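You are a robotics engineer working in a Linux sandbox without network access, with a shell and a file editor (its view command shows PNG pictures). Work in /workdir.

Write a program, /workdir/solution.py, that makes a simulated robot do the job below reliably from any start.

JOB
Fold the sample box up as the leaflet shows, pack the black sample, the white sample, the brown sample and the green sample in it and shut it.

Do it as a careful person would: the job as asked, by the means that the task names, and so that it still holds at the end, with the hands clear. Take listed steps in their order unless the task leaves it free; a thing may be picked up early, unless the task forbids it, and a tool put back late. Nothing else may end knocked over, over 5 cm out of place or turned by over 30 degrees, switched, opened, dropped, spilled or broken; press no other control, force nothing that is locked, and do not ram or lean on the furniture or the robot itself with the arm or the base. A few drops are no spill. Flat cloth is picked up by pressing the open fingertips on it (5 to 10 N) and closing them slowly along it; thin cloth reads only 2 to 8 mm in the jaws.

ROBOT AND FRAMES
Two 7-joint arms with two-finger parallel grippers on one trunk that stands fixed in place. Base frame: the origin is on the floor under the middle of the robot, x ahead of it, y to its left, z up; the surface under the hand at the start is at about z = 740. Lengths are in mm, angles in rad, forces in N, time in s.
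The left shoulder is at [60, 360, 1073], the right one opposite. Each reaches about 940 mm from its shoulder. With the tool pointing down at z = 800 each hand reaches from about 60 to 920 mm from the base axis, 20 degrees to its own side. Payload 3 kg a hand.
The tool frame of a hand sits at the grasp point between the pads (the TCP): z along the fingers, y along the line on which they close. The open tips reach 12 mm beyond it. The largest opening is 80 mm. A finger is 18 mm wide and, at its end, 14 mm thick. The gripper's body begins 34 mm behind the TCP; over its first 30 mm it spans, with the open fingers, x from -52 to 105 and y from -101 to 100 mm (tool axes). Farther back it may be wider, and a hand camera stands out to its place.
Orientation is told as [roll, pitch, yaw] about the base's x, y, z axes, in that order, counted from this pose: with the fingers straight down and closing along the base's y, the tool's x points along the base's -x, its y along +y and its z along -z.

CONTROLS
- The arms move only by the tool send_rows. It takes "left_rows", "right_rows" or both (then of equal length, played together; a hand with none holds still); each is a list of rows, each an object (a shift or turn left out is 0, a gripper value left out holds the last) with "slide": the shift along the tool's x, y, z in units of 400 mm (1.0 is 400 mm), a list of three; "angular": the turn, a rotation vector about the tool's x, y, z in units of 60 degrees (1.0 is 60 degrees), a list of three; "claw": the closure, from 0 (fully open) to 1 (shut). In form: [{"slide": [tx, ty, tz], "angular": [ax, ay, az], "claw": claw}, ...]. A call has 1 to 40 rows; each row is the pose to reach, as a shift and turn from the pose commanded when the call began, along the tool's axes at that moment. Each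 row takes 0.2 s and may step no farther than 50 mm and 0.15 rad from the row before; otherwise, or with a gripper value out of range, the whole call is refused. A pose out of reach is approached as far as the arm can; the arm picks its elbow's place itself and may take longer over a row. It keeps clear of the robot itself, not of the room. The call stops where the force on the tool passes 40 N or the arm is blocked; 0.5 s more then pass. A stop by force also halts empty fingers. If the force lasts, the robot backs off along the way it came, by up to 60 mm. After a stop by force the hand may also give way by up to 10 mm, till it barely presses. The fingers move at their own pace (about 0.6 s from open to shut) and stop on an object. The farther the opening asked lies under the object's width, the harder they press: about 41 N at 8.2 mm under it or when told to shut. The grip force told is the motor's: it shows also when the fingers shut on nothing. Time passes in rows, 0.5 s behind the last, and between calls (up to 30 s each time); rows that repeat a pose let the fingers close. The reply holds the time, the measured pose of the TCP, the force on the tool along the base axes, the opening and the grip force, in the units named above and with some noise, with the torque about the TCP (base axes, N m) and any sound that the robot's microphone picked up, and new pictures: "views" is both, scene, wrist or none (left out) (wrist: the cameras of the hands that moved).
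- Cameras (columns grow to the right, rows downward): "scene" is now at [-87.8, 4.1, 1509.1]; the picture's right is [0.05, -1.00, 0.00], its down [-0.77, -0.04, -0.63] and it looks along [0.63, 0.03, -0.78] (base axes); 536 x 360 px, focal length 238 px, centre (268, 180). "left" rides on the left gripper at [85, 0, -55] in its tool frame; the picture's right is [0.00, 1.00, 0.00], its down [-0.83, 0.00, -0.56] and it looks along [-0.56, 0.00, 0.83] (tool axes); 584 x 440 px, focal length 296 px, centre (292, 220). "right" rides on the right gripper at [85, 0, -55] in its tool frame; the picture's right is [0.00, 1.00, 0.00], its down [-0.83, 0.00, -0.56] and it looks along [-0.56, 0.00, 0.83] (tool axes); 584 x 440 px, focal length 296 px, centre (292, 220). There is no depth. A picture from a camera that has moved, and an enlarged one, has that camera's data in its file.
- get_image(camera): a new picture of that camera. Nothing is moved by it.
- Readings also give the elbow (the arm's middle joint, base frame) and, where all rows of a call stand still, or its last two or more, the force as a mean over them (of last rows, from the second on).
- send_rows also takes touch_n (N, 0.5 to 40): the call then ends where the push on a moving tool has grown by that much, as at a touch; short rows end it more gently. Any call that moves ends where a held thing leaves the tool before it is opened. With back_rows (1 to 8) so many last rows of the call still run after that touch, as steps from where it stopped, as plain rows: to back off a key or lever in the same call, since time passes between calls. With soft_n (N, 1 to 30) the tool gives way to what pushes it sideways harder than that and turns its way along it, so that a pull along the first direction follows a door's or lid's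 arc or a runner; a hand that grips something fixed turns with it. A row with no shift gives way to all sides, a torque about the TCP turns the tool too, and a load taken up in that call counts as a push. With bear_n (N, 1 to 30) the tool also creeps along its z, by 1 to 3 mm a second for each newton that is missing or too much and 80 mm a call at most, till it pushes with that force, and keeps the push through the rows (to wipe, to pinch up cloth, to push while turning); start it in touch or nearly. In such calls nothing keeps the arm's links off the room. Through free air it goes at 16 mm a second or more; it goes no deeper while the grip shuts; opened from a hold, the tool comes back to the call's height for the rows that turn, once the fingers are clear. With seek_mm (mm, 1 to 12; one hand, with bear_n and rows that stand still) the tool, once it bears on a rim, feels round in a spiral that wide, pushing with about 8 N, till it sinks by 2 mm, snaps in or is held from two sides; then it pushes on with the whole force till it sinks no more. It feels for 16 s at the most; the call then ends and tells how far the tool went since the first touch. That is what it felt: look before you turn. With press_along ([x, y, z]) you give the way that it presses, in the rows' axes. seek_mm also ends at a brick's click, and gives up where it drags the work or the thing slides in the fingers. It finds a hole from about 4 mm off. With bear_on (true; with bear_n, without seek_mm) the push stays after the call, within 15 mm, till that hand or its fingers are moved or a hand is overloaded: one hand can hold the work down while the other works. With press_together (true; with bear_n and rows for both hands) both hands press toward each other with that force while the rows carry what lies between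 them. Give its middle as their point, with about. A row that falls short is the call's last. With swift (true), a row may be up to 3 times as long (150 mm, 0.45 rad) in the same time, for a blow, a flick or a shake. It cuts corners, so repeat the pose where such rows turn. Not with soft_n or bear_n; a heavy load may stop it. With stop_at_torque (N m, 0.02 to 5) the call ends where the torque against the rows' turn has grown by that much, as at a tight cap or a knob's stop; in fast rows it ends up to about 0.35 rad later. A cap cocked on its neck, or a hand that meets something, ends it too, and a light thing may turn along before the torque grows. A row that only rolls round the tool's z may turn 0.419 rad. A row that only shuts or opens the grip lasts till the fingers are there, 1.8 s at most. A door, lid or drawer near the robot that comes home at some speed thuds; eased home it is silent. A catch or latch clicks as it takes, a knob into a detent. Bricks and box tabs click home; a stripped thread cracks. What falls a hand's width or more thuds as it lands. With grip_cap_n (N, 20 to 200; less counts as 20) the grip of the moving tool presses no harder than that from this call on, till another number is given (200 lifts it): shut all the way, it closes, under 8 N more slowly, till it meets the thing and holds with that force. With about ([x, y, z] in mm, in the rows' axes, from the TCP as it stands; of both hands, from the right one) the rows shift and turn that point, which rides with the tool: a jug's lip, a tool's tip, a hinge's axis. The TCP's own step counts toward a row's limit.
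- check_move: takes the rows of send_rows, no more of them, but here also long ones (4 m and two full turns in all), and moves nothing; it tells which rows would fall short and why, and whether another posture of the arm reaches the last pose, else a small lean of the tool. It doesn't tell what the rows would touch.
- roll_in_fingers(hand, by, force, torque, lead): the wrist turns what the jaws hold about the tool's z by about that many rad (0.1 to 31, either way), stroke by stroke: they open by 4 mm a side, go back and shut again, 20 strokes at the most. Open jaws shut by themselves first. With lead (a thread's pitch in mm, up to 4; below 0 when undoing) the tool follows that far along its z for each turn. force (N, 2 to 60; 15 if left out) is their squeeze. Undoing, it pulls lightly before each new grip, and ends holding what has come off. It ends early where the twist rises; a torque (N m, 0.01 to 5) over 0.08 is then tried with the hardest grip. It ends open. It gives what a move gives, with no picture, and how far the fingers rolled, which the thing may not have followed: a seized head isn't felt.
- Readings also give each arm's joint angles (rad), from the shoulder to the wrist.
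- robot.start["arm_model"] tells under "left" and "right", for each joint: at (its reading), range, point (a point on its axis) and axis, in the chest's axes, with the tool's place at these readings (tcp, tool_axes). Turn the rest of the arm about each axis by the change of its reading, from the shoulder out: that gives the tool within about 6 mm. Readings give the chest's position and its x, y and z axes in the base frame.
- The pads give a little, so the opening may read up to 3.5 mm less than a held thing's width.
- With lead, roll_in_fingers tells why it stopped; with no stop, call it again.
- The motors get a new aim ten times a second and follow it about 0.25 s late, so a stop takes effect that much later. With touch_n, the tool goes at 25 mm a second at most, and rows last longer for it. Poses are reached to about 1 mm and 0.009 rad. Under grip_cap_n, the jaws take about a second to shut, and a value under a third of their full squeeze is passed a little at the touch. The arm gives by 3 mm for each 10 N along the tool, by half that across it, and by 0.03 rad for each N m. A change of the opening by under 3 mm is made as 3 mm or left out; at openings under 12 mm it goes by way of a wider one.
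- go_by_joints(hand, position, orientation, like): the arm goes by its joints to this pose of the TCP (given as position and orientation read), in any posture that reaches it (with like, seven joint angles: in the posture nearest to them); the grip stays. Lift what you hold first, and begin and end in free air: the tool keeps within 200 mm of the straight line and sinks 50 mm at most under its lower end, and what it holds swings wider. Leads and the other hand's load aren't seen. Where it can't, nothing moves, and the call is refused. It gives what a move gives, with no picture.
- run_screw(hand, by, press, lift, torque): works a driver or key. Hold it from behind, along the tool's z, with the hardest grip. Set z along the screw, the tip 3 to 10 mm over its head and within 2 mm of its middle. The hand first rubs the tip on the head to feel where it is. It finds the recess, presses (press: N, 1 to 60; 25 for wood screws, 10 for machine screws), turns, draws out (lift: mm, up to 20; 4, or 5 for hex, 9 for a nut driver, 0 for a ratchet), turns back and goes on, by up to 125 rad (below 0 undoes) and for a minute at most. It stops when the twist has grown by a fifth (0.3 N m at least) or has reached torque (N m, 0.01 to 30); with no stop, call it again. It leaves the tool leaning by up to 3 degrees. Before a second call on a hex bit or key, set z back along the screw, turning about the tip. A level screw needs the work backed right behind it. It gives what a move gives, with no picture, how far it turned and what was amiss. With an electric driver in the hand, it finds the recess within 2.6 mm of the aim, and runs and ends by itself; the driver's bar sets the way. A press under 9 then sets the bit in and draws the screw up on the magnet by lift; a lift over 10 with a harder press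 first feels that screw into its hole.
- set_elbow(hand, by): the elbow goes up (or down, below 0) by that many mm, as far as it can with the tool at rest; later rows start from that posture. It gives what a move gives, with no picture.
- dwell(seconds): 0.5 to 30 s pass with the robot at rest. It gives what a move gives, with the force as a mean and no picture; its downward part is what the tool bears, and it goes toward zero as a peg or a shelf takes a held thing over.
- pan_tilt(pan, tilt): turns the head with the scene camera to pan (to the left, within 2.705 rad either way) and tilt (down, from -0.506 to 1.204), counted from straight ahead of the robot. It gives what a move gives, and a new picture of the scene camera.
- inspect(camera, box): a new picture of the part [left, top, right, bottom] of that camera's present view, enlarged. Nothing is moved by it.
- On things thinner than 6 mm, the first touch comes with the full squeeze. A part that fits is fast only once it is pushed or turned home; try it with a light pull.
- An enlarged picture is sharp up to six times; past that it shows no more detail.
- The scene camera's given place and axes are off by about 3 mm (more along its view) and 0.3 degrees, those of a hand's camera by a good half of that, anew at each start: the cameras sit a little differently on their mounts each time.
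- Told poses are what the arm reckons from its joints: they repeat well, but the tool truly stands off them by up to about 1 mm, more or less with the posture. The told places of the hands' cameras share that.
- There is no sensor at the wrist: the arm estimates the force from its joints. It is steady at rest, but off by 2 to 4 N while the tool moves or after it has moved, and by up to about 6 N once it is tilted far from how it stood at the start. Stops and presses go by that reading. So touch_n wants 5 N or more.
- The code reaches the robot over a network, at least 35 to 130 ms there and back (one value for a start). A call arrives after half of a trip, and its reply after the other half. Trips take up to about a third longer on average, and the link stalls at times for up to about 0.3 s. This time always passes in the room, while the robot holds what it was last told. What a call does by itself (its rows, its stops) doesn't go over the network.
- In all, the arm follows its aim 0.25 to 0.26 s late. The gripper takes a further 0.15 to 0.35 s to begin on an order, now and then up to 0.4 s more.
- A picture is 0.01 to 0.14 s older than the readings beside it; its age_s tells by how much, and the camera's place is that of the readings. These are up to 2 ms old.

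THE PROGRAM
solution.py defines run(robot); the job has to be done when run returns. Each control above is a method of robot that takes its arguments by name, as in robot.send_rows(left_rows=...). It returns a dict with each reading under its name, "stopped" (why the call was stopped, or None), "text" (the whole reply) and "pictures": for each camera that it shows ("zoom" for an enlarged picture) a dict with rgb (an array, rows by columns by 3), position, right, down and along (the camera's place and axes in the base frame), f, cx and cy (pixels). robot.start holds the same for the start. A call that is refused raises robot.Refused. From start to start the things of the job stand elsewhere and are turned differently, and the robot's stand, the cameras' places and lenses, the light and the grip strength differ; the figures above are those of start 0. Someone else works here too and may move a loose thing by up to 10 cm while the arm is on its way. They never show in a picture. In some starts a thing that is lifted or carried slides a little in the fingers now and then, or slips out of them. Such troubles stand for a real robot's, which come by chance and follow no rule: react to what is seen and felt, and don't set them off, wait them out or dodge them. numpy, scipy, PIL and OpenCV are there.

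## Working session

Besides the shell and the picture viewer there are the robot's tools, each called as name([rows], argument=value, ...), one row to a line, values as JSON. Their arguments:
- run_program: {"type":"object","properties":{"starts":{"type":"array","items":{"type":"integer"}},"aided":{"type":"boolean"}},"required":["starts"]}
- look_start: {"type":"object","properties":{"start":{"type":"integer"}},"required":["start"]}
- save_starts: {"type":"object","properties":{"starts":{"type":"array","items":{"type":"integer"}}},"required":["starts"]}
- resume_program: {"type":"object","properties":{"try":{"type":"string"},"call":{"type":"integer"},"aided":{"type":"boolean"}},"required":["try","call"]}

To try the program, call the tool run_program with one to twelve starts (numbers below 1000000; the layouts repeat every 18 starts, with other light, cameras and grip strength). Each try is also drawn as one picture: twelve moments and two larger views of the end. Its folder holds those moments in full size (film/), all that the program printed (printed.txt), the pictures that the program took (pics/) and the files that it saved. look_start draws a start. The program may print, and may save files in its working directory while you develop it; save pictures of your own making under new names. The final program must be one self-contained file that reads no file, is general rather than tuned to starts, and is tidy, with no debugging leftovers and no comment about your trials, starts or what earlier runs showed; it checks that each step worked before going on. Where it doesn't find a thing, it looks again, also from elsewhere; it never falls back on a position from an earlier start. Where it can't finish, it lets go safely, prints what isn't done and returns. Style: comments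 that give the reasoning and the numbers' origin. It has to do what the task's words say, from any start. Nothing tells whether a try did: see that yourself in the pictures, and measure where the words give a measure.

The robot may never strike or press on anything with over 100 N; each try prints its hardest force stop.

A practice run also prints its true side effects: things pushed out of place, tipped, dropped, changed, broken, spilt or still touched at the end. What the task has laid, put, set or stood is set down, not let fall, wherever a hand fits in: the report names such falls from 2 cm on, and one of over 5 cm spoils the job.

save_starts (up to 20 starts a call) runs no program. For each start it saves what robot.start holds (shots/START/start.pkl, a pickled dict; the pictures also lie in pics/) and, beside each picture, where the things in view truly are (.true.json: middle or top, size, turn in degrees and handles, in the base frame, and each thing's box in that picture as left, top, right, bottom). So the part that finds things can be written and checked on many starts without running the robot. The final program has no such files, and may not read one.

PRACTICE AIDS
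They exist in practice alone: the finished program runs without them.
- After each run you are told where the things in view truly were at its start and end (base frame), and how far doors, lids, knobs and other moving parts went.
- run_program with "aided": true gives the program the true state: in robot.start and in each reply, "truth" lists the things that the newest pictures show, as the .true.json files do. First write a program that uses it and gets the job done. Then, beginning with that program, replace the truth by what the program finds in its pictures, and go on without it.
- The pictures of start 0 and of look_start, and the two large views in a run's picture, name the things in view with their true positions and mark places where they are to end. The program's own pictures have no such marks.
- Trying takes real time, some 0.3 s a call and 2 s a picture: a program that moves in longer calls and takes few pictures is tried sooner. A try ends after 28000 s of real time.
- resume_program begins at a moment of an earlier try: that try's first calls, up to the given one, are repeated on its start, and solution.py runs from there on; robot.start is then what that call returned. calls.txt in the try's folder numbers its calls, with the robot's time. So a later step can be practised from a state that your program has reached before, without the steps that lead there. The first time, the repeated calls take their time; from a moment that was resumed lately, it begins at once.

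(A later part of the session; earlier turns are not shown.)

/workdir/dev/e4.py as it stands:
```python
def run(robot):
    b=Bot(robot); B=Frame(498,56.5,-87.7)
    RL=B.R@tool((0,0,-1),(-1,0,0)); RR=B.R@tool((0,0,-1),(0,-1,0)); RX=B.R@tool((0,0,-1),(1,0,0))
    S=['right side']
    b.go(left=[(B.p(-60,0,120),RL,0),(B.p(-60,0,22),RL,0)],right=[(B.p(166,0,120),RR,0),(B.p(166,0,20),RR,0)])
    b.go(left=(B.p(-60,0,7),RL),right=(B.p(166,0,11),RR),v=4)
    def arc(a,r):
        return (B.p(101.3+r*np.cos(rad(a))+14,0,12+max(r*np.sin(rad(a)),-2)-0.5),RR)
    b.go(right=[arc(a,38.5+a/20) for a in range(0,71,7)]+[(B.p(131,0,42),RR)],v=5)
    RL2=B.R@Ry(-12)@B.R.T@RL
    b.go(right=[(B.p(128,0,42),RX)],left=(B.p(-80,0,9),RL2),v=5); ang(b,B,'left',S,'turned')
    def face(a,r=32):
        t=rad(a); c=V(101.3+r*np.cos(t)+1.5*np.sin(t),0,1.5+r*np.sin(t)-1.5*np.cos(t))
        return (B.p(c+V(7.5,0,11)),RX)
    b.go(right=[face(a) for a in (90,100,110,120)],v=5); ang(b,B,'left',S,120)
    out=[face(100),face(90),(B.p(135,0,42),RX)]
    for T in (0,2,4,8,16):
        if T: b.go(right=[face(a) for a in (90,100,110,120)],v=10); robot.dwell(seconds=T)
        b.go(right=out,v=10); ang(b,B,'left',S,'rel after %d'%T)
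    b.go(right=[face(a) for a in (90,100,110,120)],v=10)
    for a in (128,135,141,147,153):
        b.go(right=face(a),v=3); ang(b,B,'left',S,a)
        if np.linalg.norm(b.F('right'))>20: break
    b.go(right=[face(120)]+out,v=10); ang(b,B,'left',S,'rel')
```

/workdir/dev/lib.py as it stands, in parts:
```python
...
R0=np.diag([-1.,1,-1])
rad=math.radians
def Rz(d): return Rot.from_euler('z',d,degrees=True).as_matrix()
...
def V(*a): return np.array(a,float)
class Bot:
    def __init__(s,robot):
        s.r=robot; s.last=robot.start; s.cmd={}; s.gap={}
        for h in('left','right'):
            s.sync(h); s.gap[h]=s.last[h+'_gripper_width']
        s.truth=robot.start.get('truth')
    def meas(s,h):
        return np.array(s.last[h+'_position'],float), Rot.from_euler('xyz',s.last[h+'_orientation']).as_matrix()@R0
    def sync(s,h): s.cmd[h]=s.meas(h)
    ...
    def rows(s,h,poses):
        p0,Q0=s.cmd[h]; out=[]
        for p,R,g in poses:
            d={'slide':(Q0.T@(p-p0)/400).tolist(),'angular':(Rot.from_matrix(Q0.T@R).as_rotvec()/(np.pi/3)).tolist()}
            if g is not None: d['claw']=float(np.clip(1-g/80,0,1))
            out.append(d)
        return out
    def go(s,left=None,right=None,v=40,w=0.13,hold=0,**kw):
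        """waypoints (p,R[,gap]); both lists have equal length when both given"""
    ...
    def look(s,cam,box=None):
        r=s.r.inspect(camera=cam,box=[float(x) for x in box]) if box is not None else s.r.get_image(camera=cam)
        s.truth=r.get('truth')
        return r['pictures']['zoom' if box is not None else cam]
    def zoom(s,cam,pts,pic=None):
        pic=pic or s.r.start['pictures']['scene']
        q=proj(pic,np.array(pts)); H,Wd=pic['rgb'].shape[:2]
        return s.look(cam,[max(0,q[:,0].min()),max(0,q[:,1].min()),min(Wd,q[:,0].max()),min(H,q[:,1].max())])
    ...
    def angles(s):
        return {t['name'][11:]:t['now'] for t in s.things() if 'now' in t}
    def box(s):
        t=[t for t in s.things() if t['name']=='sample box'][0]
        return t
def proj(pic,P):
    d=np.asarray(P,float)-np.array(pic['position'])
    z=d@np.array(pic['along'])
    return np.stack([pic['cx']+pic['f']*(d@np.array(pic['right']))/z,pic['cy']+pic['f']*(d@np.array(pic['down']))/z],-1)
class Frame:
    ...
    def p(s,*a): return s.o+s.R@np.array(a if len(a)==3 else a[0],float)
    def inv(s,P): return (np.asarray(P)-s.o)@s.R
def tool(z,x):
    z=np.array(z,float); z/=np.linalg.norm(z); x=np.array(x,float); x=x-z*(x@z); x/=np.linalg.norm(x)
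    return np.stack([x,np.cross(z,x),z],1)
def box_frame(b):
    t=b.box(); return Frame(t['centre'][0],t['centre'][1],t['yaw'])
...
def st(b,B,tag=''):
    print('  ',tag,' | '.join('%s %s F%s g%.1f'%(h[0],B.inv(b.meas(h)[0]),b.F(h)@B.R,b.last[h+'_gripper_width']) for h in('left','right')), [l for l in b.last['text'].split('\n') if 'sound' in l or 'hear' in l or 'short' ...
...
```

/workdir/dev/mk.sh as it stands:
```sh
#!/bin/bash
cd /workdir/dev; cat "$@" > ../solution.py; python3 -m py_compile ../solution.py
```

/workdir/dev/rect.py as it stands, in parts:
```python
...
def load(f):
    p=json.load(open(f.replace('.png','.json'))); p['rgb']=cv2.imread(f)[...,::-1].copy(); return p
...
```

run_program(starts=[13], aided=true)

```text
start 13: the program crashed; ended at 10 s after 4 calls; force stops 1, the hardest at 40 N; side effects: sample box is still touched; sample box right side is still touched; picture: runs/011_start13/film.png
truly, at the start (base frame, mm): sample box middle [498.0, 56.0, 741.0], turned -88.0 degrees; sample middle [594.0, -215.0, 762.0], turned 83.0 degrees; sample box inside top [500.0, 56.0, 743.0], turned -88.0 degrees; sample middle [517.0, -201.0, 762.0], turned 76.0 degrees; sample middle [441.0, -187.0, 762.0], turned 78.0 degrees; sample middle [364.0, -173.0, 762.0], turned 85.0 degrees; sample box left back ear middle [595.0, 183.0, 741.0], turned to 0.0 degrees (shut 90.0, open 0.0); sample box left lid wing middle [697.0, 178.0, 741.0], turned to 0.0 degrees (shut 90.0, open 0.0); sample box back wall middle [601.0, 61.0, 741.0], turned to -0.0 degrees (shut 90.0, open 0.0); sample box left side middle [493.0, 179.0, 741.0], turned to 0.0 degrees (shut 90.0, open 0.0); sample box lid middle [699.0, 65.0, 741.0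], turned to 0.0 degrees (shut 90.0, open 0.0); sample box lid flap middle [793.0, 69.0, 741.0], turned to 0.0 degrees (shut 90.0, open 0.0); box leaflet middle [757.0, 466.0, 873.0], turned -100.0 degrees; sample box left front ear middle [387.0, 174.0, 741.0], turned to -0.0 degrees (shut 90.0, open 0.0); sample box right lid wing middle [707.0, -48.0, 741.0], turned to 0.0 degrees (shut 90.0, open 0.0); sample box right back ear middle [606.0, -62.0, 741.0], turned to 0.0 degrees (shut 90.0, open 0.0)
truly, at the end (base frame, mm): sample box middle [497.0, 66.0, 744.0], turned -86.0 degrees; sample middle [594.0, -215.0, 762.0], turned 83.0 degrees; sample box inside top [498.0, 66.0, 745.0], turned -86.0 degrees; sample middle [517.0, -201.0, 762.0], turned 76.0 degrees; sample middle [441.0, -187.0, 762.0], turned 78.0 degrees; sample middle [364.0, -173.0, 762.0], turned 85.0 degrees; sample box right side middle [504.0, -48.0, 763.0], turned to 50.0 degrees (shut 90.0, open 0.0); sample box left side middle [489.0, 189.0, 742.0], turned to 1.5 degrees (shut 90.0, open 0.0); sample box right back ear middle [606.0, -42.0, 763.0], turned to 0.0 degrees (shut 90.0, open 0.0); sample box right front ear middle [399.0, -55.0, 763.0], turned to 0.0 degrees (shut 90.0, open 0.0); sample box back wall middle [600.0, 73.0, 744.0], turned to 0.3 degrees (shut 90.0, open 0.0); sample box front wall middle [394.0, 60.0, 744.0], turned to 0.1 degrees (shut 90.0, open 0.0); sample box left back ear middle [592.0, 195.0, 742.0], turned to 0.0 degrees (shut 90.0, open 0.0); sample board middle [479.0, -194.0, 746.0], turned 80.0 degrees; sample box left front ear middle [384.0, 182.0, 742.0], turned to 0.1 degrees (shut 90.0, open 0.0); sample box wall top middle [369.0, 58.0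, 744.0], turned to -0.0 degrees (shut 90.0, open 0.0)
truly, parts that move: sample box left back ear turns from 90 (shut) to 0 (open) degrees: 0 at the start, 0 to 0 on the way, 0 at the end; sample box left lid wing turns from 90 (shut) to 0 (open) degrees: 0 at the start, 0 to 0 on the way, 0 at the end; sample box back wall turns from 90 (shut) to 0 (open) degrees: -0 at the start, -0 to 0.3 on the way, 0.3 at the end; sample box left side turns from 90 (shut) to 0 (open) degrees: 0 at the start, 0 to 1.5 on the way, 1.5 at the end; sample box lid turns from 90 (shut) to 0 (open) degrees: 0 at the start, 0 to 0 on the way, 0 at the end; sample box lid flap turns from 90 (shut) to 0 (open) degrees: 0 at the start, 0 to 0 on the way, 0 at the end; sample box left front ear turns from 90 (shut) to 0 (open) degrees: -0 at the start, -0 to 0.1 on the way, 0.1 at the end; sample box right lid wing turns from 90 (shut) to 0 (open) degrees: 0 at the start, 0 to 0 on the way, 0 at the end
STOPPED stopped in row 3 (left hand): the force on the tool passed its limit at 40 N (the readings are from after the stop); the commanded pose is now the measured one
Traceback (most recent call last):
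  File "solution.py", line 112, in run
    b.go(right=[(B.p(128,0,42),RX)],left=(B.p(-80,0,9),RL2),v=5); ang(b,B,'left',S,'turned')
    ~~~~^^^^^^^^^^^^^^^^^^^^^^^^^^^^^^^^^^^^^^^^^^^^^^^^^^^^^^^^
  File "solution.py", line 55, in go
    raise RuntimeError(s.last['text'])
RuntimeError: t: 10.2
left_position: [496.9, 116.2, 756.6]
left_orientation: [0.005, -0.016, -1.529]
left_ft_force: [-0.2, 1.3, 4.7]
left_ft_torque: [0.12, -0.06, -0.02]
left_gripper_width: 10.1
left_finger_force: 0.4
left_joint angles: [0.257, 0.52, 0.199, 2.351, -0.316, 0.281, -0.796]
left_elbow: [276.0, 287.0, 1307.0]
right_position: [505.3, -77.2, 783.9]
right_orientation: [0.002, -0.002, 0.174]
right_ft_force: [-0.9, -1.9, -4.3]
right_ft_torque: [0.1, -0.14, 0.0]
right_gripper_width: 0.0
right_finger_force: 25.0
right_joint angles: [0.312, 0.492, 0.222, 2.272, -0.269, 0.398, 0.583]
right_elbow: [264.0, -274.9, 1313.1]
left joints allow a turn about the tool's z of: [3.316, -3.84]
right joints allow a turn about the tool's z of: [2.443, -4.712]
chest position: [0.2, -0.1, 1073.0]
chest axes: [[1.0, 0.0, -0.0002], [0.0, 1.0, 0.0002], [0.0002, -0.0002, 1.0]]
head pan, tilt: [0.047, 0.956]
stops so far: 1, the hardest at 40 N
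stopped in row 3 (left hand): the force on the tool passed its limit at 40 N (the readings are from after the stop); the commanded pose is now the measured one
```

```bash
cd /workdir/dev; python3 - <<'E'
s=open('e4.py').read()
s=s.replace(",left=(B.p(-80,0,9),RL2),v=5)",",v=5)").replace("B.p(-60,0,7)","B.p(-70,0,8)").replace("B.p(-60,0,","B.p(-70,0,")
open('e4.py','w').write(s)
s=open('lib.py').read()
s=s.replace("raise RuntimeError(s.last['text'])","raise Stop()")
s=s.replace("class Bot:","class Stop(Exception): pass\nclass Bot:")
open('lib.py','w').write(s)
E
cat > tail.py <<'E'
_run=run
def run(robot):
    try: _run(robot)
    except Stop: print('stop')
E
sed -i 's/cat "$@"/cat "$@" tail.py/' mk.sh; ./mk.sh lib.py e4.py
```

```text
(no output)
```

run_program(starts=[13], aided=true)

```text
start 13: the program ran to its end; ended at 73 s after 38 calls; force stops 0; side effects: sample box is still touched; picture: runs/012_start13/film.png
truly, at the start (base frame, mm): sample box middle [498.0, 56.0, 741.0], turned -88.0 degrees; sample middle [594.0, -215.0, 762.0], turned 83.0 degrees; sample box inside top [500.0, 56.0, 743.0], turned -88.0 degrees; sample middle [517.0, -201.0, 762.0], turned 76.0 degrees; sample middle [441.0, -187.0, 762.0], turned 78.0 degrees; sample middle [364.0, -173.0, 762.0], turned 85.0 degrees; sample box left back ear middle [595.0, 183.0, 741.0], turned to 0.0 degrees (shut 90.0, open 0.0); sample box left lid wing middle [697.0, 178.0, 741.0], turned to 0.0 degrees (shut 90.0, open 0.0); sample box back wall middle [601.0, 61.0, 741.0], turned to -0.0 degrees (shut 90.0, open 0.0); sample box left side middle [493.0, 179.0, 741.0], turned to 0.0 degrees (shut 90.0, open 0.0); sample box lid middle [699.0, 65.0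, 741.0], turned to 0.0 degrees (shut 90.0, open 0.0); sample box lid flap middle [793.0, 69.0, 741.0], turned to 0.0 degrees (shut 90.0, open 0.0); box leaflet middle [757.0, 466.0, 873.0], turned -100.0 degrees; sample box left front ear middle [387.0, 174.0, 741.0], turned to -0.0 degrees (shut 90.0, open 0.0); sample box right lid wing middle [707.0, -48.0, 741.0], turned to 0.0 degrees (shut 90.0, open 0.0); sample box right back ear middle [606.0, -62.0, 741.0], turned to 0.0 degrees (shut 90.0, open 0.0)
truly, at the end (base frame, mm): sample box middle [499.0, 56.0, 741.0], turned -88.0 degrees; sample middle [594.0, -215.0, 762.0], turned 83.0 degrees; sample box inside top [501.0, 56.0, 743.0], turned -88.0 degrees; sample middle [517.0, -201.0, 762.0], turned 76.0 degrees; sample middle [441.0, -187.0, 762.0], turned 78.0 degrees; sample middle [364.0, -173.0, 762.0], turned 85.0 degrees; sample box right side middle [503.0, -48.0, 763.0], turned to 82.4 degrees (shut 90.0, open 0.0); sample box left side middle [495.0, 179.0, 742.0], turned to 0.9 degrees (shut 90.0, open 0.0); sample box right front ear middle [399.0, -57.0, 762.0], turned to -9.3 degrees (shut 90.0, open 0.0); sample box right back ear middle [606.0, -48.0, 762.0], turned to -9.3 degrees (shut 90.0, open 0.0); sample box left back ear middle [597.0, 183.0, 742.0], turned to 0.0 degrees (shut 90.0, open 0.0); sample box left front ear middle [389.0, 175.0, 742.0], turned to 0.0 degrees (shut 90.0, open 0.0); sample board middle [479.0, -194.0, 746.0], turned 80.0 degrees; sample box back wall middle [603.0, 60.0, 741.0], turned to 0.0 degrees (shut 90.0, open 0.0); sample box front wall middle [396.0, 52.0, 742.0], turned to 0.0 degrees (shut 90.0, open 0.0); sample box wall top middle [371.0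, 51.0, 742.0], turned to -0.0 degrees (shut 90.0, open 0.0)
truly, parts that move: sample box left back ear turns from 90 (shut) to 0 (open) degrees: 0 at the start, 0 to 0 on the way, 0 at the end; sample box left lid wing turns from 90 (shut) to 0 (open) degrees: 0 at the start, 0 to 0 on the way, 0 at the end; sample box back wall turns from 90 (shut) to 0 (open) degrees: -0 at the start, -0 to -0 on the way, 0 at the end; sample box left side turns from 90 (shut) to 0 (open) degrees: 0 at the start, 0 to 1 on the way, 0.9 at the end; sample box lid turns from 90 (shut) to 0 (open) degrees: 0 at the start, 0 to 0 on the way, 0 at the end; sample box lid flap turns from 90 (shut) to 0 (open) degrees: 0 at the start, 0 to 0 on the way, 0 at the end; sample box left front ear turns from 90 (shut) to 0 (open) degrees: -0 at the start, -0 to -0 on the way, 0 at the end; sample box right lid wing turns from 90 (shut) to 0 (open) degrees: 0 at the start, 0 to 0 on the way, 0 at the end
turned {'right side': 66.0} box [ 0.5 -0.   1. ] -88.0 0    l [-69.8   0.4  15.1] F[-4.6 -5.4 22.5] g0.0 | r [129.8   0.5  42. ] F[5.8 1.1 0.1] g0.0 []
120 {'right side': 120.6} box [ 0.5 -0.   1. ] -88.0 0    l [-69.8   0.5  15.1] F[-4.  -4.6 21.6] g0.0 | r [96.1 -0.4 41.6] F[5.2 0.5 3.8] g0.0 []
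rel after 0 {'right side': 60.0} box [ 0.5 -0.   1. ] -88.0 0    l [-69.7   0.6  15.1] F[-4.5 -4.8 22.3] g0.0 | r [134.6  -0.7  42.6] F[-0.4  2.3 -1.7] g0.0 []
rel after 2 {'right side': 67.9} box [0.5 1.  1. ] -88.0 0    l [-69.7   0.7  15.2] F[-3.9 -4.2 21.8] g0.0 | r [135.4  -0.1  42.9] F[-1.6  1.8 -0.9] g0.0 []
rel after 4 {'right side': 71.7} box [0.5 1.  1. ] -88.0 0    l [-69.6   0.9  15.2] F[-4.2 -4.2 22.7] g0.0 | r [134.9  -0.3  42.4] F[-0.2  1.6  0.5] g0.0 []
rel after 8 {'right side': 72.0} box [0.5 1.  1. ] -88.0 0    l [-69.4   1.2  15.1] F[-3.6 -3.1 21.5] g0.0 | r [135.2  -0.   42.7] F[-1.9  2.7  0.7] g0.0 []
rel after 16 {'right side': 72.0} box [0.5 1.  1. ] -88.0 0    l [-69.3   1.5  15.1] F[-3.2 -2.2 21. ] g0.0 | r [135.6  -0.1  42.4] F[-3.   0.5  0.5] g0.0 []
128 {'right side': 129.5} box [0.5 1.  1. ] -88.0 0    l [-69.3   1.6  15.1] F[-2.5 -1.3 20.1] g0.0 | r [91.2  0.1 39.8] F[2.8 1.6 3.6] g0.0 []
135 {'right side': 134.9} box [0.5 1.  1. ] -88.0 0    l [-69.3   1.6  15.1] F[-2.6 -1.6 20.4] g0.0 | r [88.5  0.4 38.5] F[3.6 0.5 5.2] g0.0 []
141 {'right side': 139.3} box [0.5 1.  1. ] -88.0 0    l [-69.3   1.6  15.1] F[-2.6 -1.4 20.4] g0.0 | r [86.5  0.5 36.5] F[ 8.  -1.2  8. ] g0.0 []
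147 {'right side': 143.0} box [0.5 1.  1. ] -88.0 0    l [-69.3   1.6  15.1] F[-3.  -1.3 20.1] g0.0 | r [85.3  0.9 34.9] F[ 9.8 -0.4  9.6] g0.0 []
153 {'right side': 146.2} box [0.5 1.  1. ] -88.0 0    l [-69.4   1.6  15.1] F[-2.8 -1.4 20.2] g0.0 | r [83.8  0.8 33.5] F[ 9.4  0.4 11.1] g0.0 []
rel {'right side': 82.4} box [0.5 1.  1. ] -88.0 0    l [-69.4   1.6  15.1] F[-2.9 -1.8 20.9] g0.0 | r [135.4  -0.5  42.6] F[1.1 0.6 0.9] g0.0 []
```

```bash
cd /workdir/dev; cat > arm.py <<'E'
from lib import *
import pickle
S0=pickle.load(open('/workdir/shots/0/start.pkl','rb'))
AM=S0['arm_model']; CH=V(0,0,1073)
def fk(h,q):
    m=AM[h]; R=np.eye(3); t=np.zeros(3); P=[];A=[];T=[]
    for i in range(7):
        p=V(*m['point'][i]); a=V(*m['axis'][i]); a/=np.linalg.norm(a)
        P.append(R@p+t+CH); A.append(R@a)
        Q=Rot.from_rotvec(a*(q[i]-m['at'][i])).as_matrix()
        t=t+R@(p-Q@p); R=R@Q; T.append((R,t))
    return R@V(*m['tcp'])+t+CH, R@np.array(m['tool_axes']).T, np.array(P), np.array(A)
def ik(h,p,R,q0,n=60):
    q=np.array(q0,float); lo,hi=np.array(AM[h]['range']).T
    for _ in range(n):
        x,Q,P,A=fk(h,q)
        e=np.r_[(p-x)/300,Rot.from_matrix(R@Q.T).as_rotvec()]
        if np.linalg.norm(e)<1e-4: break
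        e*=min(1,0.25/np.linalg.norm(e))
        J=np.vstack([np.cross(A,x-P).T/300,A.T])
        q=np.clip(q+J.T@np.linalg.solve(J@J.T+1e-4*np.eye(6),e),lo,hi)
    return q,np.linalg.norm(e)
def spheres(h,q):
    x,Q,P,A=fk(h,q); out=[]
    def seg(a,b,r,n=4):
        for t in np.linspace(0,1,n): out.append(np.r_[a+(b-a)*t,r])
    w=P[5]; a6=A[5]; fa=(P[5]-P[3]); fa/=np.linalg.norm(fa)
    a5=A[4]*np.sign(A[4]@fa)
    inw=-a6 if h=='left' else a6
    z=Q[:,2]
    seg(P[3],w-a5*230,58); seg(w-a5*230,w-a5*140+inw*60,45); seg(w-a5*140+inw*75,w+inw*80,38,5)
    seg(w-inw*5,w+inw*62,50)
    c7=x-z*210.4
    seg(c7-z*35,c7+z*55,46)
    seg(w,c7,46)
    T=lambda *a: x+Q@V(*a)
    for sg in(1,-1): seg(T(0,0,-130),T(0,sg*70,-128),24)
    for zz in(-54,-80): seg(T(0,-80,zz),T(0,80,zz),22,8)
    seg(T(-38,0,-55),T(-38,0,-77),18,2)
    seg(T(30,0,-95),T(70,0,-72),10); seg(T(88,0,-58),T(88,0,-58),23,1)
    seg(T(0,0,0),T(0,0,-25),22,2)
    return np.array(out)
def clear(ql,qr):
    a=spheres('left',ql); c=spheres('right',qr)
    d=np.linalg.norm(a[:,None,:3]-c[None,:,:3],axis=-1)-a[:,None,3]-c[None,:,3]
    return d.min(),np.unravel_index(d.argmin(),d.shape)
if __name__=='__main__':
    ql=[0.234, 0.539, 0.23, 2.316, -0.377, 0.319, -0.742]; qr=[0.443, 0.559, 0.182, 2.169, -0.248, 0.433, -0.787]
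    print(fk('left',ql)[0],fk('right',qr)[0],clear(ql,qr))
    import glob
    f=sorted(glob.glob('/workdir/runs/010_start13/film/*'))[-1]; im=cv2.imread(f); print(im.shape)
    pic=json.load(open('/workdir/runs/010_start13/pics/000_scene.json'))
    k=im.shape[1]/536; Z=4/k
    im=cv2.resize(im,None,fx=Z,fy=Z,interpolation=cv2.INTER_CUBIC); o=im.copy()
    for h,q in(('left',ql),('right',qr)):
        for s in spheres(h,q):
            c=proj(pic,s[:3])*4; d=(s[:3]-pic['position'])@np.array(pic['along'])
            cv2.circle(o,tuple(int(v) for v in c),int(4*pic['f']*s[3]/d),(0,0,255),1)
    cv2.imwrite('/workdir/pics/a.png',np.hstack([im[280:800,720:1420],o[280:800,720:1420]]))
E
python3 arm.py
```

```text
[499.5 108.3 755.6] [502.5 -26.  775.4] (np.float64(22.26946419753338), (np.int64(50), np.int64(49)))
(400, 640, 3)
```

View /workdir/pics/a.png

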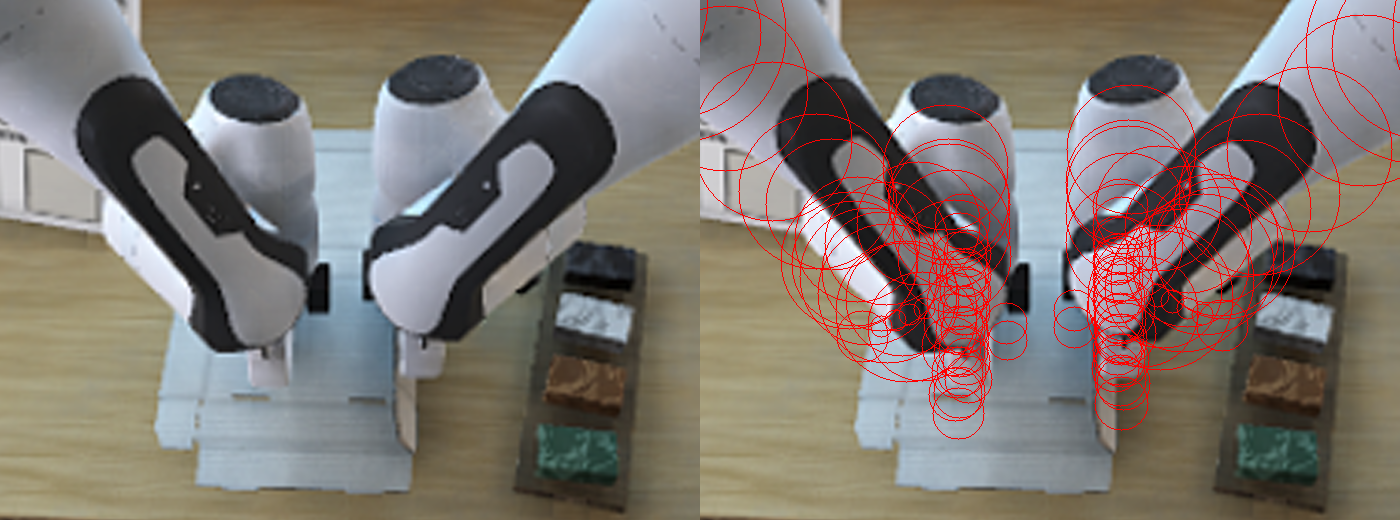

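```bash
cd /workdir/dev; python3 - <<'E'
s=open('arm.py').read()
s=s.replace("k=im.shape[1]/536; Z=4/k","im=im[:,22:618]; k=400/360; Z=4/k")
open('arm.py','w').write(s)
E
python3 arm.py
```

```text
[499.5 108.3 755.6] [502.5 -26.  775.4] (np.float64(22.26946419753338), (np.int64(50), np.int64(49)))
(400, 640, 3)
```

View /workdir/pics/a.png

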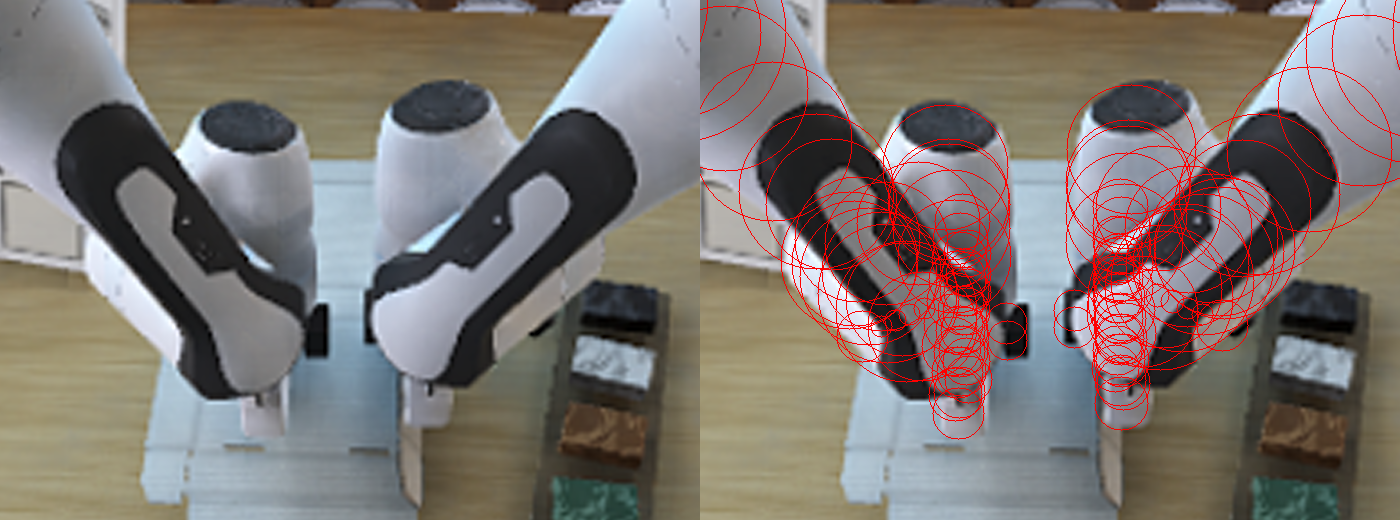

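```bash
cd /workdir/dev; python3 - <<'E'
s=open('arm.py').read()
s=s.replace("seg(w-a5*230,w-a5*140+inw*60,45); seg(w-a5*140+inw*75,w+inw*80,38,5)","seg(w-a5*230,w-a5*150+inw*65,48); seg(w-a5*140+inw*80,w+inw*92,42,5)")
s=s[:s.index("if __name__")]
open('arm.py','w').write(s)
E
cat > mock.py <<'E'
from arm import *
import sys
class Mock:
    class Refused(Exception): pass
    def __init__(s,n,box=None):
        s.start=pickle.load(open('/workdir/shots/%d/start.pkl'%n,'rb'))
        s.start['truth']=json.load(open('/workdir/shots/%d/pics/000_scene.true.json'%n))['things']
        if box:
            t=[t for t in s.start['truth'] if t['name']=='sample box'][0]; t['centre'][:2]=box[:2]; t['yaw']=box[2]
        s.q={h:np.array(s.start[h+'_joint angles']) for h in('left','right')}
        s.p={h:(V(*s.start[h+'_position']),Rot.from_euler('xyz',s.start[h+'_orientation']).as_matrix()@R0) for h in s.q}
        s.g={'left':80,'right':80}; s.t=0; s.n=0; s.log=[]; s.tag=''
    def rd(s):
        d={'stopped':None,'text':'','t':s.t,'truth':s.start['truth'],'pictures':dict(s.start['pictures'],zoom=s.start['pictures']['scene'])}
        for h in s.q:
            d[h+'_position']=s.p[h][0]; d[h+'_orientation']=Rot.from_matrix(s.p[h][1]@R0).as_euler('xyz'); d[h+'_ft_force']=[0,0,0]; d[h+'_gripper_width']=s.g[h]; d[h+'_joint angles']=s.q[h]
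        return d
    def send_rows(s,left_rows=None,right_rows=None,**kw):
        W={h:r for h,r in(('left',left_rows),('right',right_rows)) if r}; P0=dict(s.p); s.n+=1
        for i in range(len(next(iter(W.values())))):
            err=0
            for h in W:
                r=W[h][i]; p,R=P0[h]
                s.p[h]=(p+R@V(*r['slide'])*400,R@Rot.from_rotvec(V(*r['angular'])*np.pi/3).as_matrix())
                s.q[h],e=ik(h,*s.p[h],s.q[h],12); err=max(err,e)
                if 'claw' in r: s.g[h]=80*(1-r['claw'])
            lim=min(min((s.q[h]-np.array(AM[h]['range'])[:,0]).min(),(np.array(AM[h]['range'])[:,1]-s.q[h]).min()) for h in W)
            s.t+=.2; s.log.append((s.tag,s.n,*clear(s.q['left'],s.q['right']),err,lim))
        s.t+=.6
        return s.rd()
    def dwell(s,seconds): s.t+=seconds; return s.rd()
    def get_image(s,**k): return s.rd()
    inspect=get_image
    def report(s):
        out=[]
        for tg in dict.fromkeys(l[0] for l in s.log):
            L=[l for l in s.log if l[0]==tg]; m=min(L,key=lambda l:l[2]); e=max(l[4] for l in L); lim=min(l[5] for l in L)
            out.append('%s:%.0f'%(tg,m[2])+('(%d,%d)'%m[3] if m[2]<15 else '')+(' REACH%.0f'%(e*300) if e>0.005 else '')+(' LIM%.2f'%lim if lim<0.1 else ''))
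        return 't=%.0f '%s.t+' '.join(out)
if __name__=='__main__':
    import runpy,io,contextlib
    for a in sys.argv[1:]:
        m=Mock(int(a)) if ',' not in a else Mock(13,[float(x) for x in a.split(',')])
        with contextlib.redirect_stdout(io.StringIO()): runpy.run_path('/workdir/solution.py')['run'](m)
        print(a,m.report())
E
cat > steps.py <<'E'
HAND={1:'right',-1:'left'}
def tag(b,t):
    if hasattr(b.r,'log'): b.r.tag=t
def down(B,x): return B.R@tool((0,0,-1),x)
def mv(b,h,way,**kw): return b.go(**{h:way},**kw)
def travel(b,B,h,p,R,g=None,z=90):
    q=B.inv(b.cmd[h][0]); Q=b.cmd[h][1]
    way=[(B.p(q[0],q[1],z),Q)] if q[2]<z-5 else []
    mv(b,h,way+[(B.p(p[0],p[1],max(z,p[2])),R,g),(B.p(*p),R)],v=35,w=0.145)
def hold(b,B,s,u,v,n=20,x=None):
    h=HAND[s]; R=down(B,x or (s,0,0))
    travel(b,B,h,(u,v,21),R,0)
    mv(b,h,(B.p(u,v,15-n*0.35),R),v=4)
def fold(b,B,s,hinge,out,L,peak,x,secs=4):
    h=HAND[s]; R=down(B,x); o=V(*out,0); H=V(*hinge,0); up=V(0,0,1)
    at=lambda d,z:(B.p(H+o*(d+14)+up*(z+12)),R)
    travel(b,B,h,B.inv(at(L+6,8)[0]),R,0)
    way=[at(L+6,-1),at(L,-1)]
    for a in range(0,71,7):
        r=L-5.5+a/20; way.append(at(r*np.cos(rad(a)),r*np.sin(rad(a))-0.5))
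    def face(a,r=L-11):
        t=rad(a); return at(r*np.cos(t)+1.5*np.sin(t),1.5+r*np.sin(t)-1.5*np.cos(t))
    way.append(at(L*0.36,L*0.7))
    way+=[face(a) for a in np.linspace(90,peak,7)]
    mv(b,h,way,v=5)
    st(b,B,'peak'); b.r.dwell(seconds=secs)
    mv(b,h,[face(a) for a in np.linspace(peak,60,6)],v=12)
def ear(b,B,s,e,peak=145):
    h=HAND[s]; R=down(B,(s,0,0))
    def at(f,r=35):
        t=rad(f); d=V(-np.sin(t),np.cos(t)); n=V(np.cos(t),np.sin(t))
        c=V(103,78)+d*r+n*(1.5+9*abs(n[0])+14*abs(n[1]))
        return (B.p(s*c[0],e*c[1],38),R)
    travel(b,B,h,(s*138,e*113,38),R,0)
    mv(b,h,[at(f) for f in np.linspace(0,peak,12)],v=12)
    st(b,B,'peak'); b.r.dwell(seconds=4)
    mv(b,h,[at(f) for f in np.linspace(peak,65,5)],v=15)
def show(b,B,t):
    b.zoom('scene',[B.p(u,v,z) for u in(-150,150) for v in(-180,200) for z in(0,60)])
    x=b.box(); print('##',t,B.inv(x['centre']),x['yaw'],x['tilt'],b.angles())
def part1(b,B):
    tag(b,'R'); hold(b,B,-1,-70,20); fold(b,B,1,(101.3,-15),(1,0),44,142,(0,-1,0))
    tag(b,'L'); hold(b,B,1,70,20); fold(b,B,-1,(-101.3,-15),(-1,0),44,142,(0,-1,0))
    tag(b,'Le'); ear(b,B,-1,1); ear(b,B,-1,-1)
    tag(b,'Re'); hold(b,B,-1,-70,10); ear(b,B,1,1); ear(b,B,1,-1)
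    travel(b,B,'right',(200,-130,100),down(B,(1,0,0)))
    travel(b,B,'left',(-200,0,100),down(B,(-1,0,0)))
    show(b,B,'ears')
E
cat > e5.py <<'E'
def run(robot):
    b=Bot(robot); B=box_frame(b)
    part1(b,B)
E
./mk.sh lib.py steps.py e5.py; python3 mock.py 13 5 7 12 11 15
```

```text
13 t=98 R:15(50,40) L:15(33,50) Le:39 Re:29
5 t=98 R:-23(12,19) L:-49(12,28) Le:-56(12,17) Re:-65(10,17)
7 t=98 R:15(50,40) L:-1(12,28) Le:-17(12,17) Re:-46(12,16) REACH75 LIM0.00
12 t=97 R:15(50,40) L:15(33,50) Le:39 LIM0.09 Re:29 REACH42 LIM0.00
11 t=97 R:15 L:8(12,12) Le:10(12,12) Re:-14(17,12) REACH75 LIM0.00
15 t=98 R:15(50,40) L:15(33,50) Le:-1(12,17) Re:12(12,19)
```

```bash
cd /workdir/dev; cat > e6.py <<'E'
def run(robot):
    b=Bot(robot); B=box_frame(b)
    def pr(t): print(t,b.last['t'],*[(b.last[h+'_elbow'],b.last[h+'_joint angles']) for h in('left','right')])
    b.go(left=(B.p(-120,0,100),down(B,(-1,0,0))),right=(B.p(200,0,100),down(B,(1,0,0)))); pr('0')
    for h in('left','right'):
        b.last=robot.set_elbow(hand=h,by=-80); pr('elbow')
    print(b.last['text'][-300:])
    for i in range(2):
        b.go(left=[(B.p(-120,150,60),down(B,(-1,0,0))),(B.p(-180,-100,60),down(B,(0,-1,0))),(B.p(-120,0,100),down(B,(-1,0,0)))],
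         right=[(B.p(200,150,100),down(B,(1,0,0))),(B.p(120,-100,100),down(B,(0,-1,0))),(B.p(200,0,100),down(B,(1,0,0)))]); pr('moved')
    print(robot.check_move(left_rows=b.rows('left',[(B.p(140,0,100),down(B,(-1,0,0)),None)]))['text'])
E
./mk.sh lib.py steps.py e6.py
```

```text
(no output)
```

run_program(starts=[5], aided=true)

```text
start 5: the program ran to its end; ended at 21 s after 6 calls; force stops 0; side effects: none; picture: runs/013_start5/film.png
truly, at the start (base frame, mm): sample box middle [479.0, 236.0, 741.0], turned -106.0 degrees; sample middle [294.0, -75.0, 762.0], turned -68.0 degrees; sample box inside top [481.0, 236.0, 743.0], turned -106.0 degrees; sample middle [368.0, -50.0, 762.0], turned -75.0 degrees; sample middle [442.0, -25.0, 762.0], turned -73.0 degrees; sample middle [516.0, 0.0, 762.0], turned -66.0 degrees; sample box front wall middle [380.0, 264.0, 741.0], turned to -0.0 degrees (shut 90.0, open 0.0); sample box left front ear middle [412.0, 383.0, 741.0], turned to -0.0 degrees (shut 90.0, open 0.0); sample box left side middle [513.0, 355.0, 741.0], turned to 0.0 degrees (shut 90.0, open 0.0); sample box wall top middle [356.0, 271.0, 741.0], turned to -0.0 degrees (shut 90.0, open 0.0); sample box inner wall middle [332.0, 278.0, 741.0], turned to 0.0 degrees (shut 90.0, open 0.0); sample box left back ear middle [612.0, 326.0, 741.0], turned to 0.0 degrees (shut 90.0, open 0.0); sample box back wall middle [578.0, 208.0, 741.0], turned to -0.0 degrees (shut 90.0, open 0.0); sample box right front ear middle [344.0, 147.0, 741.0], turned to -0.0 degrees (shut 90.0, open 0.0); sample box right side middle [445.0, 118.0, 741.0], turned to 0.0 degrees (shut 90.0, open 0.0); sample board middle [405.0, -38.0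, 746.0], turned -71.0 degrees
truly, at the end (base frame, mm): sample box middle [479.0, 236.0, 741.0], turned -106.0 degrees; sample middle [294.0, -75.0, 762.0], turned -68.0 degrees; sample box inside top [481.0, 236.0, 743.0], turned -106.0 degrees; sample middle [368.0, -50.0, 762.0], turned -75.0 degrees; sample middle [442.0, -25.0, 762.0], turned -73.0 degrees; sample middle [516.0, 0.0, 762.0], turned -66.0 degrees; sample box left side middle [513.0, 355.0, 741.0], turned to 0.0 degrees (shut 90.0, open 0.0); sample box right side middle [445.0, 118.0, 741.0], turned to 0.0 degrees (shut 90.0, open 0.0); sample board middle [405.0, -38.0, 746.0], turned -71.0 degrees; sample box left back ear middle [612.0, 326.0, 741.0], turned to 0.0 degrees (shut 90.0, open 0.0); sample box left front ear middle [412.0, 383.0, 741.0], turned to -0.0 degrees (shut 90.0, open 0.0); sample box right back ear middle [544.0, 90.0, 741.0], turned to 0.0 degrees (shut 90.0, open 0.0); sample box right front ear middle [344.0, 147.0, 741.0], turned to -0.0 degrees (shut 90.0, open 0.0); sample box back wall middle [578.0, 208.0, 741.0], turned to -0.0 degrees (shut 90.0, open 0.0); sample box front wall middle [380.0, 264.0, 741.0], turned to -0.0 degrees (shut 90.0, open 0.0); sample box wall top middle [356.0, 271.0, 741.0], turned to -0.0 degrees (shut 90.0, open 0.0)
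truly, parts that move: sample box front wall turns from 90 (shut) to 0 (open) degrees: -0 at the start, -0 to -0 on the way, -0 at the end; sample box left front ear turns from 90 (shut) to 0 (open) degrees: -0 at the start, -0 to -0 on the way, -0 at the end; sample box left side turns from 90 (shut) to 0 (open) degrees: 0 at the start, 0 to 0 on the way, 0 at the end; sample box wall top turns from 90 (shut) to 0 (open) degrees: -0 at the start, -0 to -0 on the way, -0 at the end; sample box inner wall turns from 90 (shut) to 0 (open) degrees: 0 at the start, 0 to 0 on the way, 0 at the end; sample box left back ear turns from 90 (shut) to 0 (open) degrees: 0 at the start, 0 to 0 on the way, 0 at the end; sample box back wall turns from 90 (shut) to 0 (open) degrees: -0 at the start, -0 to -0 on the way, -0 at the end; sample box right front ear turns from 90 (shut) to 0 (open) degrees: -0 at the start, -0 to -0 on the way, -0 at the end
0 3.7 ([199.1, 351.0, 1368.0], [0.122, 0.187, -0.096, 2.559, 0.042, 0.394, -1.864]) ([216.9, -243.9, 1334.9], [0.504, 0.391, 0.318, 2.238, -0.236, 0.545, -0.29])
elbow 6.2 ([174.9, 139.0, 1285.0], [1.414, 0.766, -1.283, 2.459, 1.145, 0.82, -2.602]) ([216.9, -243.9, 1334.9], [0.503, 0.393, 0.318, 2.238, -0.234, 0.545, -0.29])
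elbow 8.0 ([175.2, 139.9, 1285.0], [1.412, 0.764, -1.281, 2.457, 1.141, 0.82, -2.601]) ([333.9, -368.0, 1251.0], [-0.309, 0.873, 1.161, 2.155, -1.087, 0.92, 0.237])
ipper_width: 80.0
right_finger_force: 0.1
right_joint angles: [-0.309, 0.873, 1.161, 2.155, -1.087, 0.92, 0.237]
right_elbow: [333.9, -368.0, 1251.0]
chest position: [0.1, -0.1, 1072.9]
chest axes: [[1.0, -0.0001, -0.0001], [0.0001, 1.0, 0.0001], [0.0001, -0.0001, 1.0]]
head pan, tilt: [0.08, 0.983]
moved 14.8 ([181.8, 175.9, 1314.1], [1.34, 0.618, -1.206, 2.475, 1.004, 0.693, -2.525]) ([334.1, -368.9, 1250.9], [-0.312, 0.873, 1.162, 2.161, -1.094, 0.911, 0.239])
moved 21.3 ([181.2, 173.0, 1311.9], [1.349, 0.627, -1.213, 2.477, 1.016, 0.7, -2.531]) ([333.0, -368.1, 1251.8], [-0.311, 0.869, 1.161, 2.161, -1.091, 0.909, 0.239])
left hand would fall short: row 1 (row 1: the arm would meet the other arm; short by 31.0 mm and 0.0 rad; no clear posture reaches the last pose from here; it does with the tool turned by [-0.227, -0.122, 0.0] rad about the base axes)
```

```bash
cd /workdir/dev; cat > top.py <<'E'
from lib import *
import pickle
T=[]
for s in range(18):
    p=pickle.load(open(f'/workdir/shots/{s}/start.pkl','rb'))['pictures']['scene']
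    x,y=np.meshgrid(np.arange(1050,150,-3.),np.arange(700,-450,-4.)*0+np.arange(700,-450,-4.),indexing='ij')
    x,y=np.meshgrid(np.arange(1050,150,-3.),np.arange(650,-400,-3.),indexing='ij')
    q=(proj(p,np.stack([x,y,x*0+740],-1))-.5).astype(np.float32)
    im=cv2.remap(p['rgb'],q[...,0],q[...,1],cv2.INTER_LINEAR)
    for X in range(200,1001,200):
        for Y in range(-400,601,200): cv2.circle(im,(int((650-Y)/3),int((1050-X)/3)),2,(255,0,0) if Y else (0,0,255),-1)
    cv2.putText(im,str(s),(5,25),0,0.8,(255,255,0),2); T.append(im)
T+= [T[0]*0]*2
cv2.imwrite('/workdir/pics/a.png',np.vstack([np.hstack(T[i:i+5]) for i in range(0,20,5)])[...,::-1])
E
python3 top.py
```

```text
(no output)
```

View /workdir/pics/a.png

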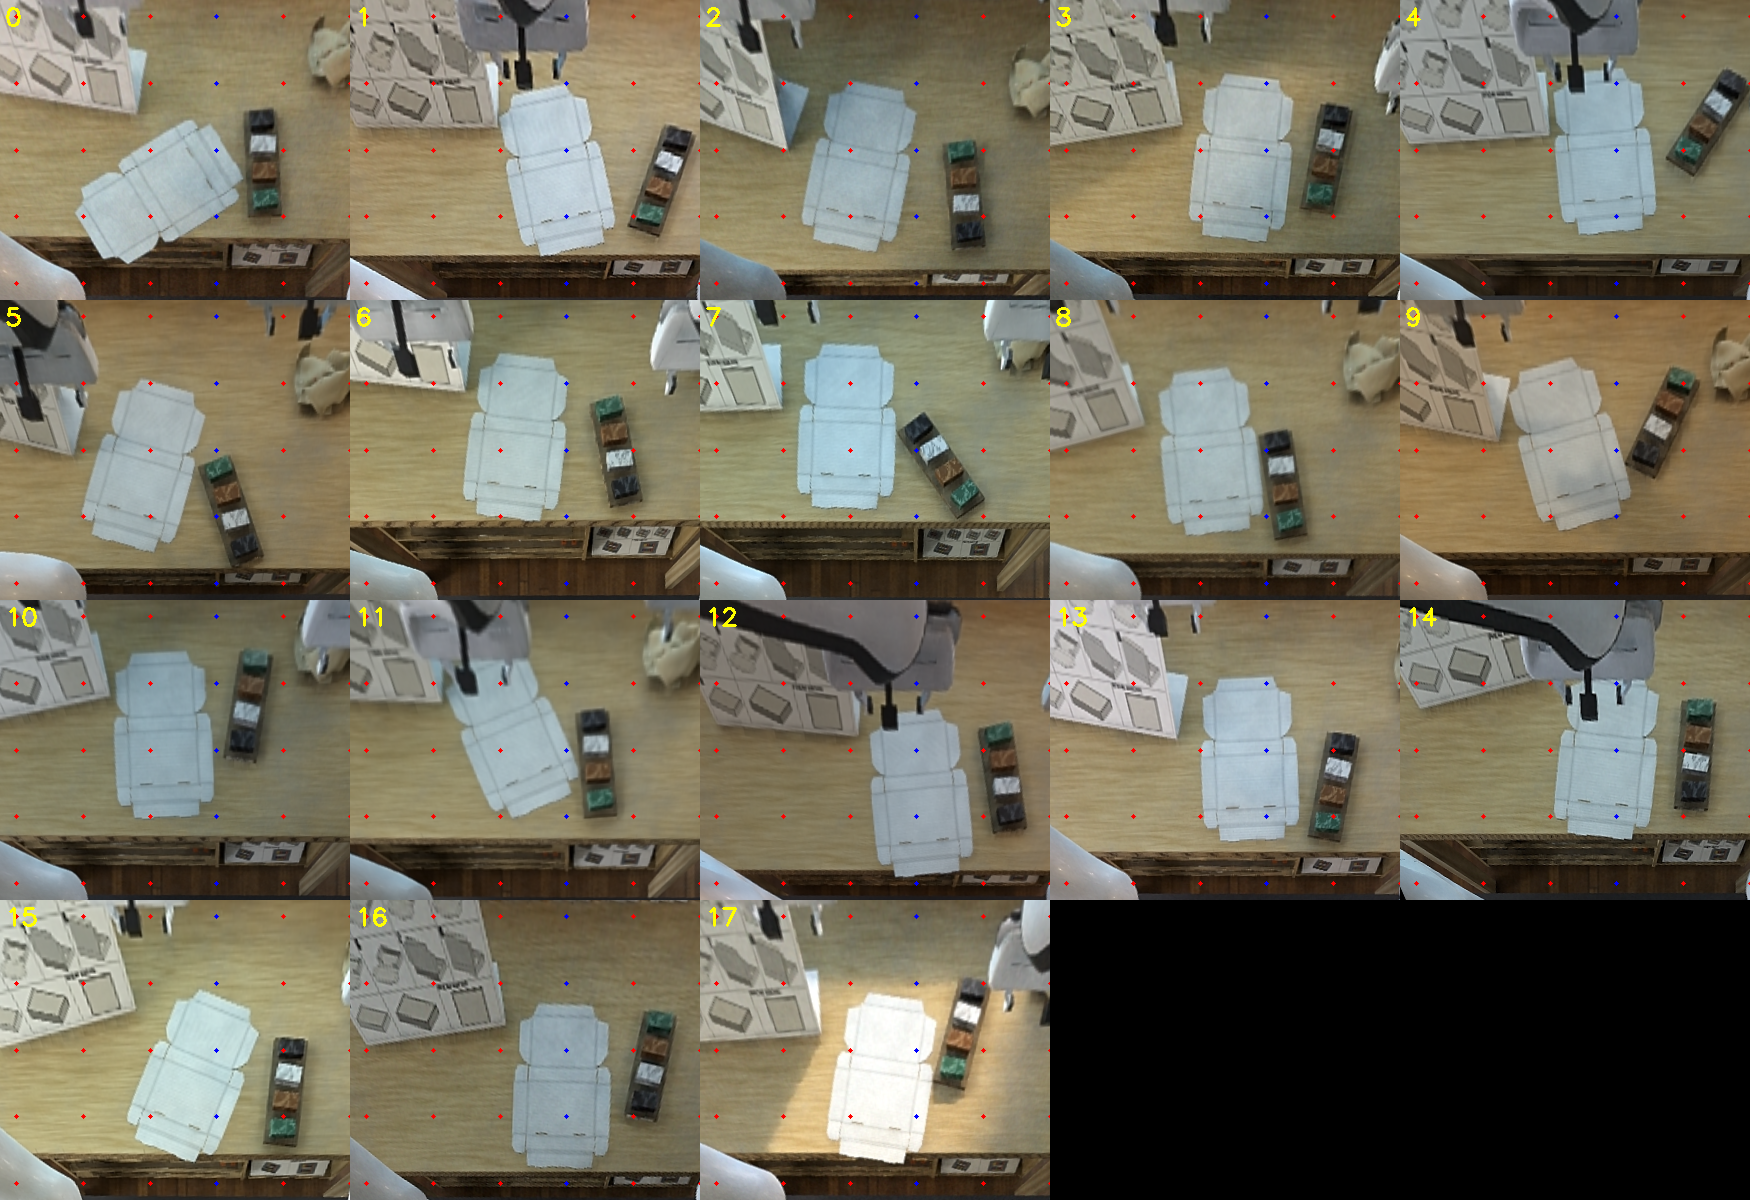

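```bash
cd /workdir/dev; python3 - <<'E'
from arm import *
def home(h,sw,p):
    s=1 if h=='left' else -1
    R=Rz(-s*45)@R0
    q=ik(h,p,R,[0,0,0,2.2,0,1,0],200)[0]
    # walk the null space till the elbow is swung out by sw degrees
    for _ in range(2000):
        x,Q,P,A=fk(h,q)
        ax=P[5]-P[1]; ax/=np.linalg.norm(ax); e=P[3]-P[1]; e-=ax*(e@ax); up=V(0,0,1)-ax*ax[2]; up/=np.linalg.norm(up); out=np.cross(up,ax)*s
        a=np.degrees(np.arctan2(e@out,e@up))
        if abs(a-sw)<0.5: break
        J=np.vstack([np.cross(A,x-P).T/300,A.T]); n=np.linalg.svd(J)[2][-1]
        de=(np.cross(A[:3],P[3]-P[:3]).T@n[:3])@out
        q=ik(h,p,R,q+n*np.sign(de)*np.sign(sw-a)*0.01,5)[0]
    return q,P[3]
np.set_printoptions(precision=2)
for sw in(0,20,30,40):
    print(sw,home('left',sw,V(420,330,1040)),home('right',sw,V(420,-330,1040)))
E
```

```text
0 (array([ 0.09, -0.55, -0.01,  2.69, -0.01,  1.  , -0.7 ]), array([ -33.79,  369.85, 1385.62])) (array([ 0.09, -0.55, -0.01,  2.69, -0.01,  1.  , -0.7 ]), array([ -33.65, -369.9 , 1385.75]))
20 (array([ 0.61, -0.62, -0.51,  2.68, -0.34,  1.05, -0.43]), array([ -20.04,  465.18, 1371.6 ])) (array([ 0.61, -0.62, -0.51,  2.68, -0.34,  1.05, -0.43]), array([ -19.89, -465.2 , 1371.72]))
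30 (array([ 0.82, -0.71, -0.7 ,  2.67, -0.49,  1.11, -0.3 ]), array([  -8.44,  512.66, 1353.44])) (array([ 0.82, -0.71, -0.7 ,  2.67, -0.49,  1.11, -0.3 ]), array([  -8.29, -512.66, 1353.56]))
40 (array([ 0.99, -0.82, -0.84,  2.65, -0.63,  1.19, -0.18]), array([   5.61,  555.07, 1329.17])) (array([ 0.99, -0.82, -0.84,  2.65, -0.63,  1.19, -0.18]), array([   5.77, -555.08, 1329.29]))
```

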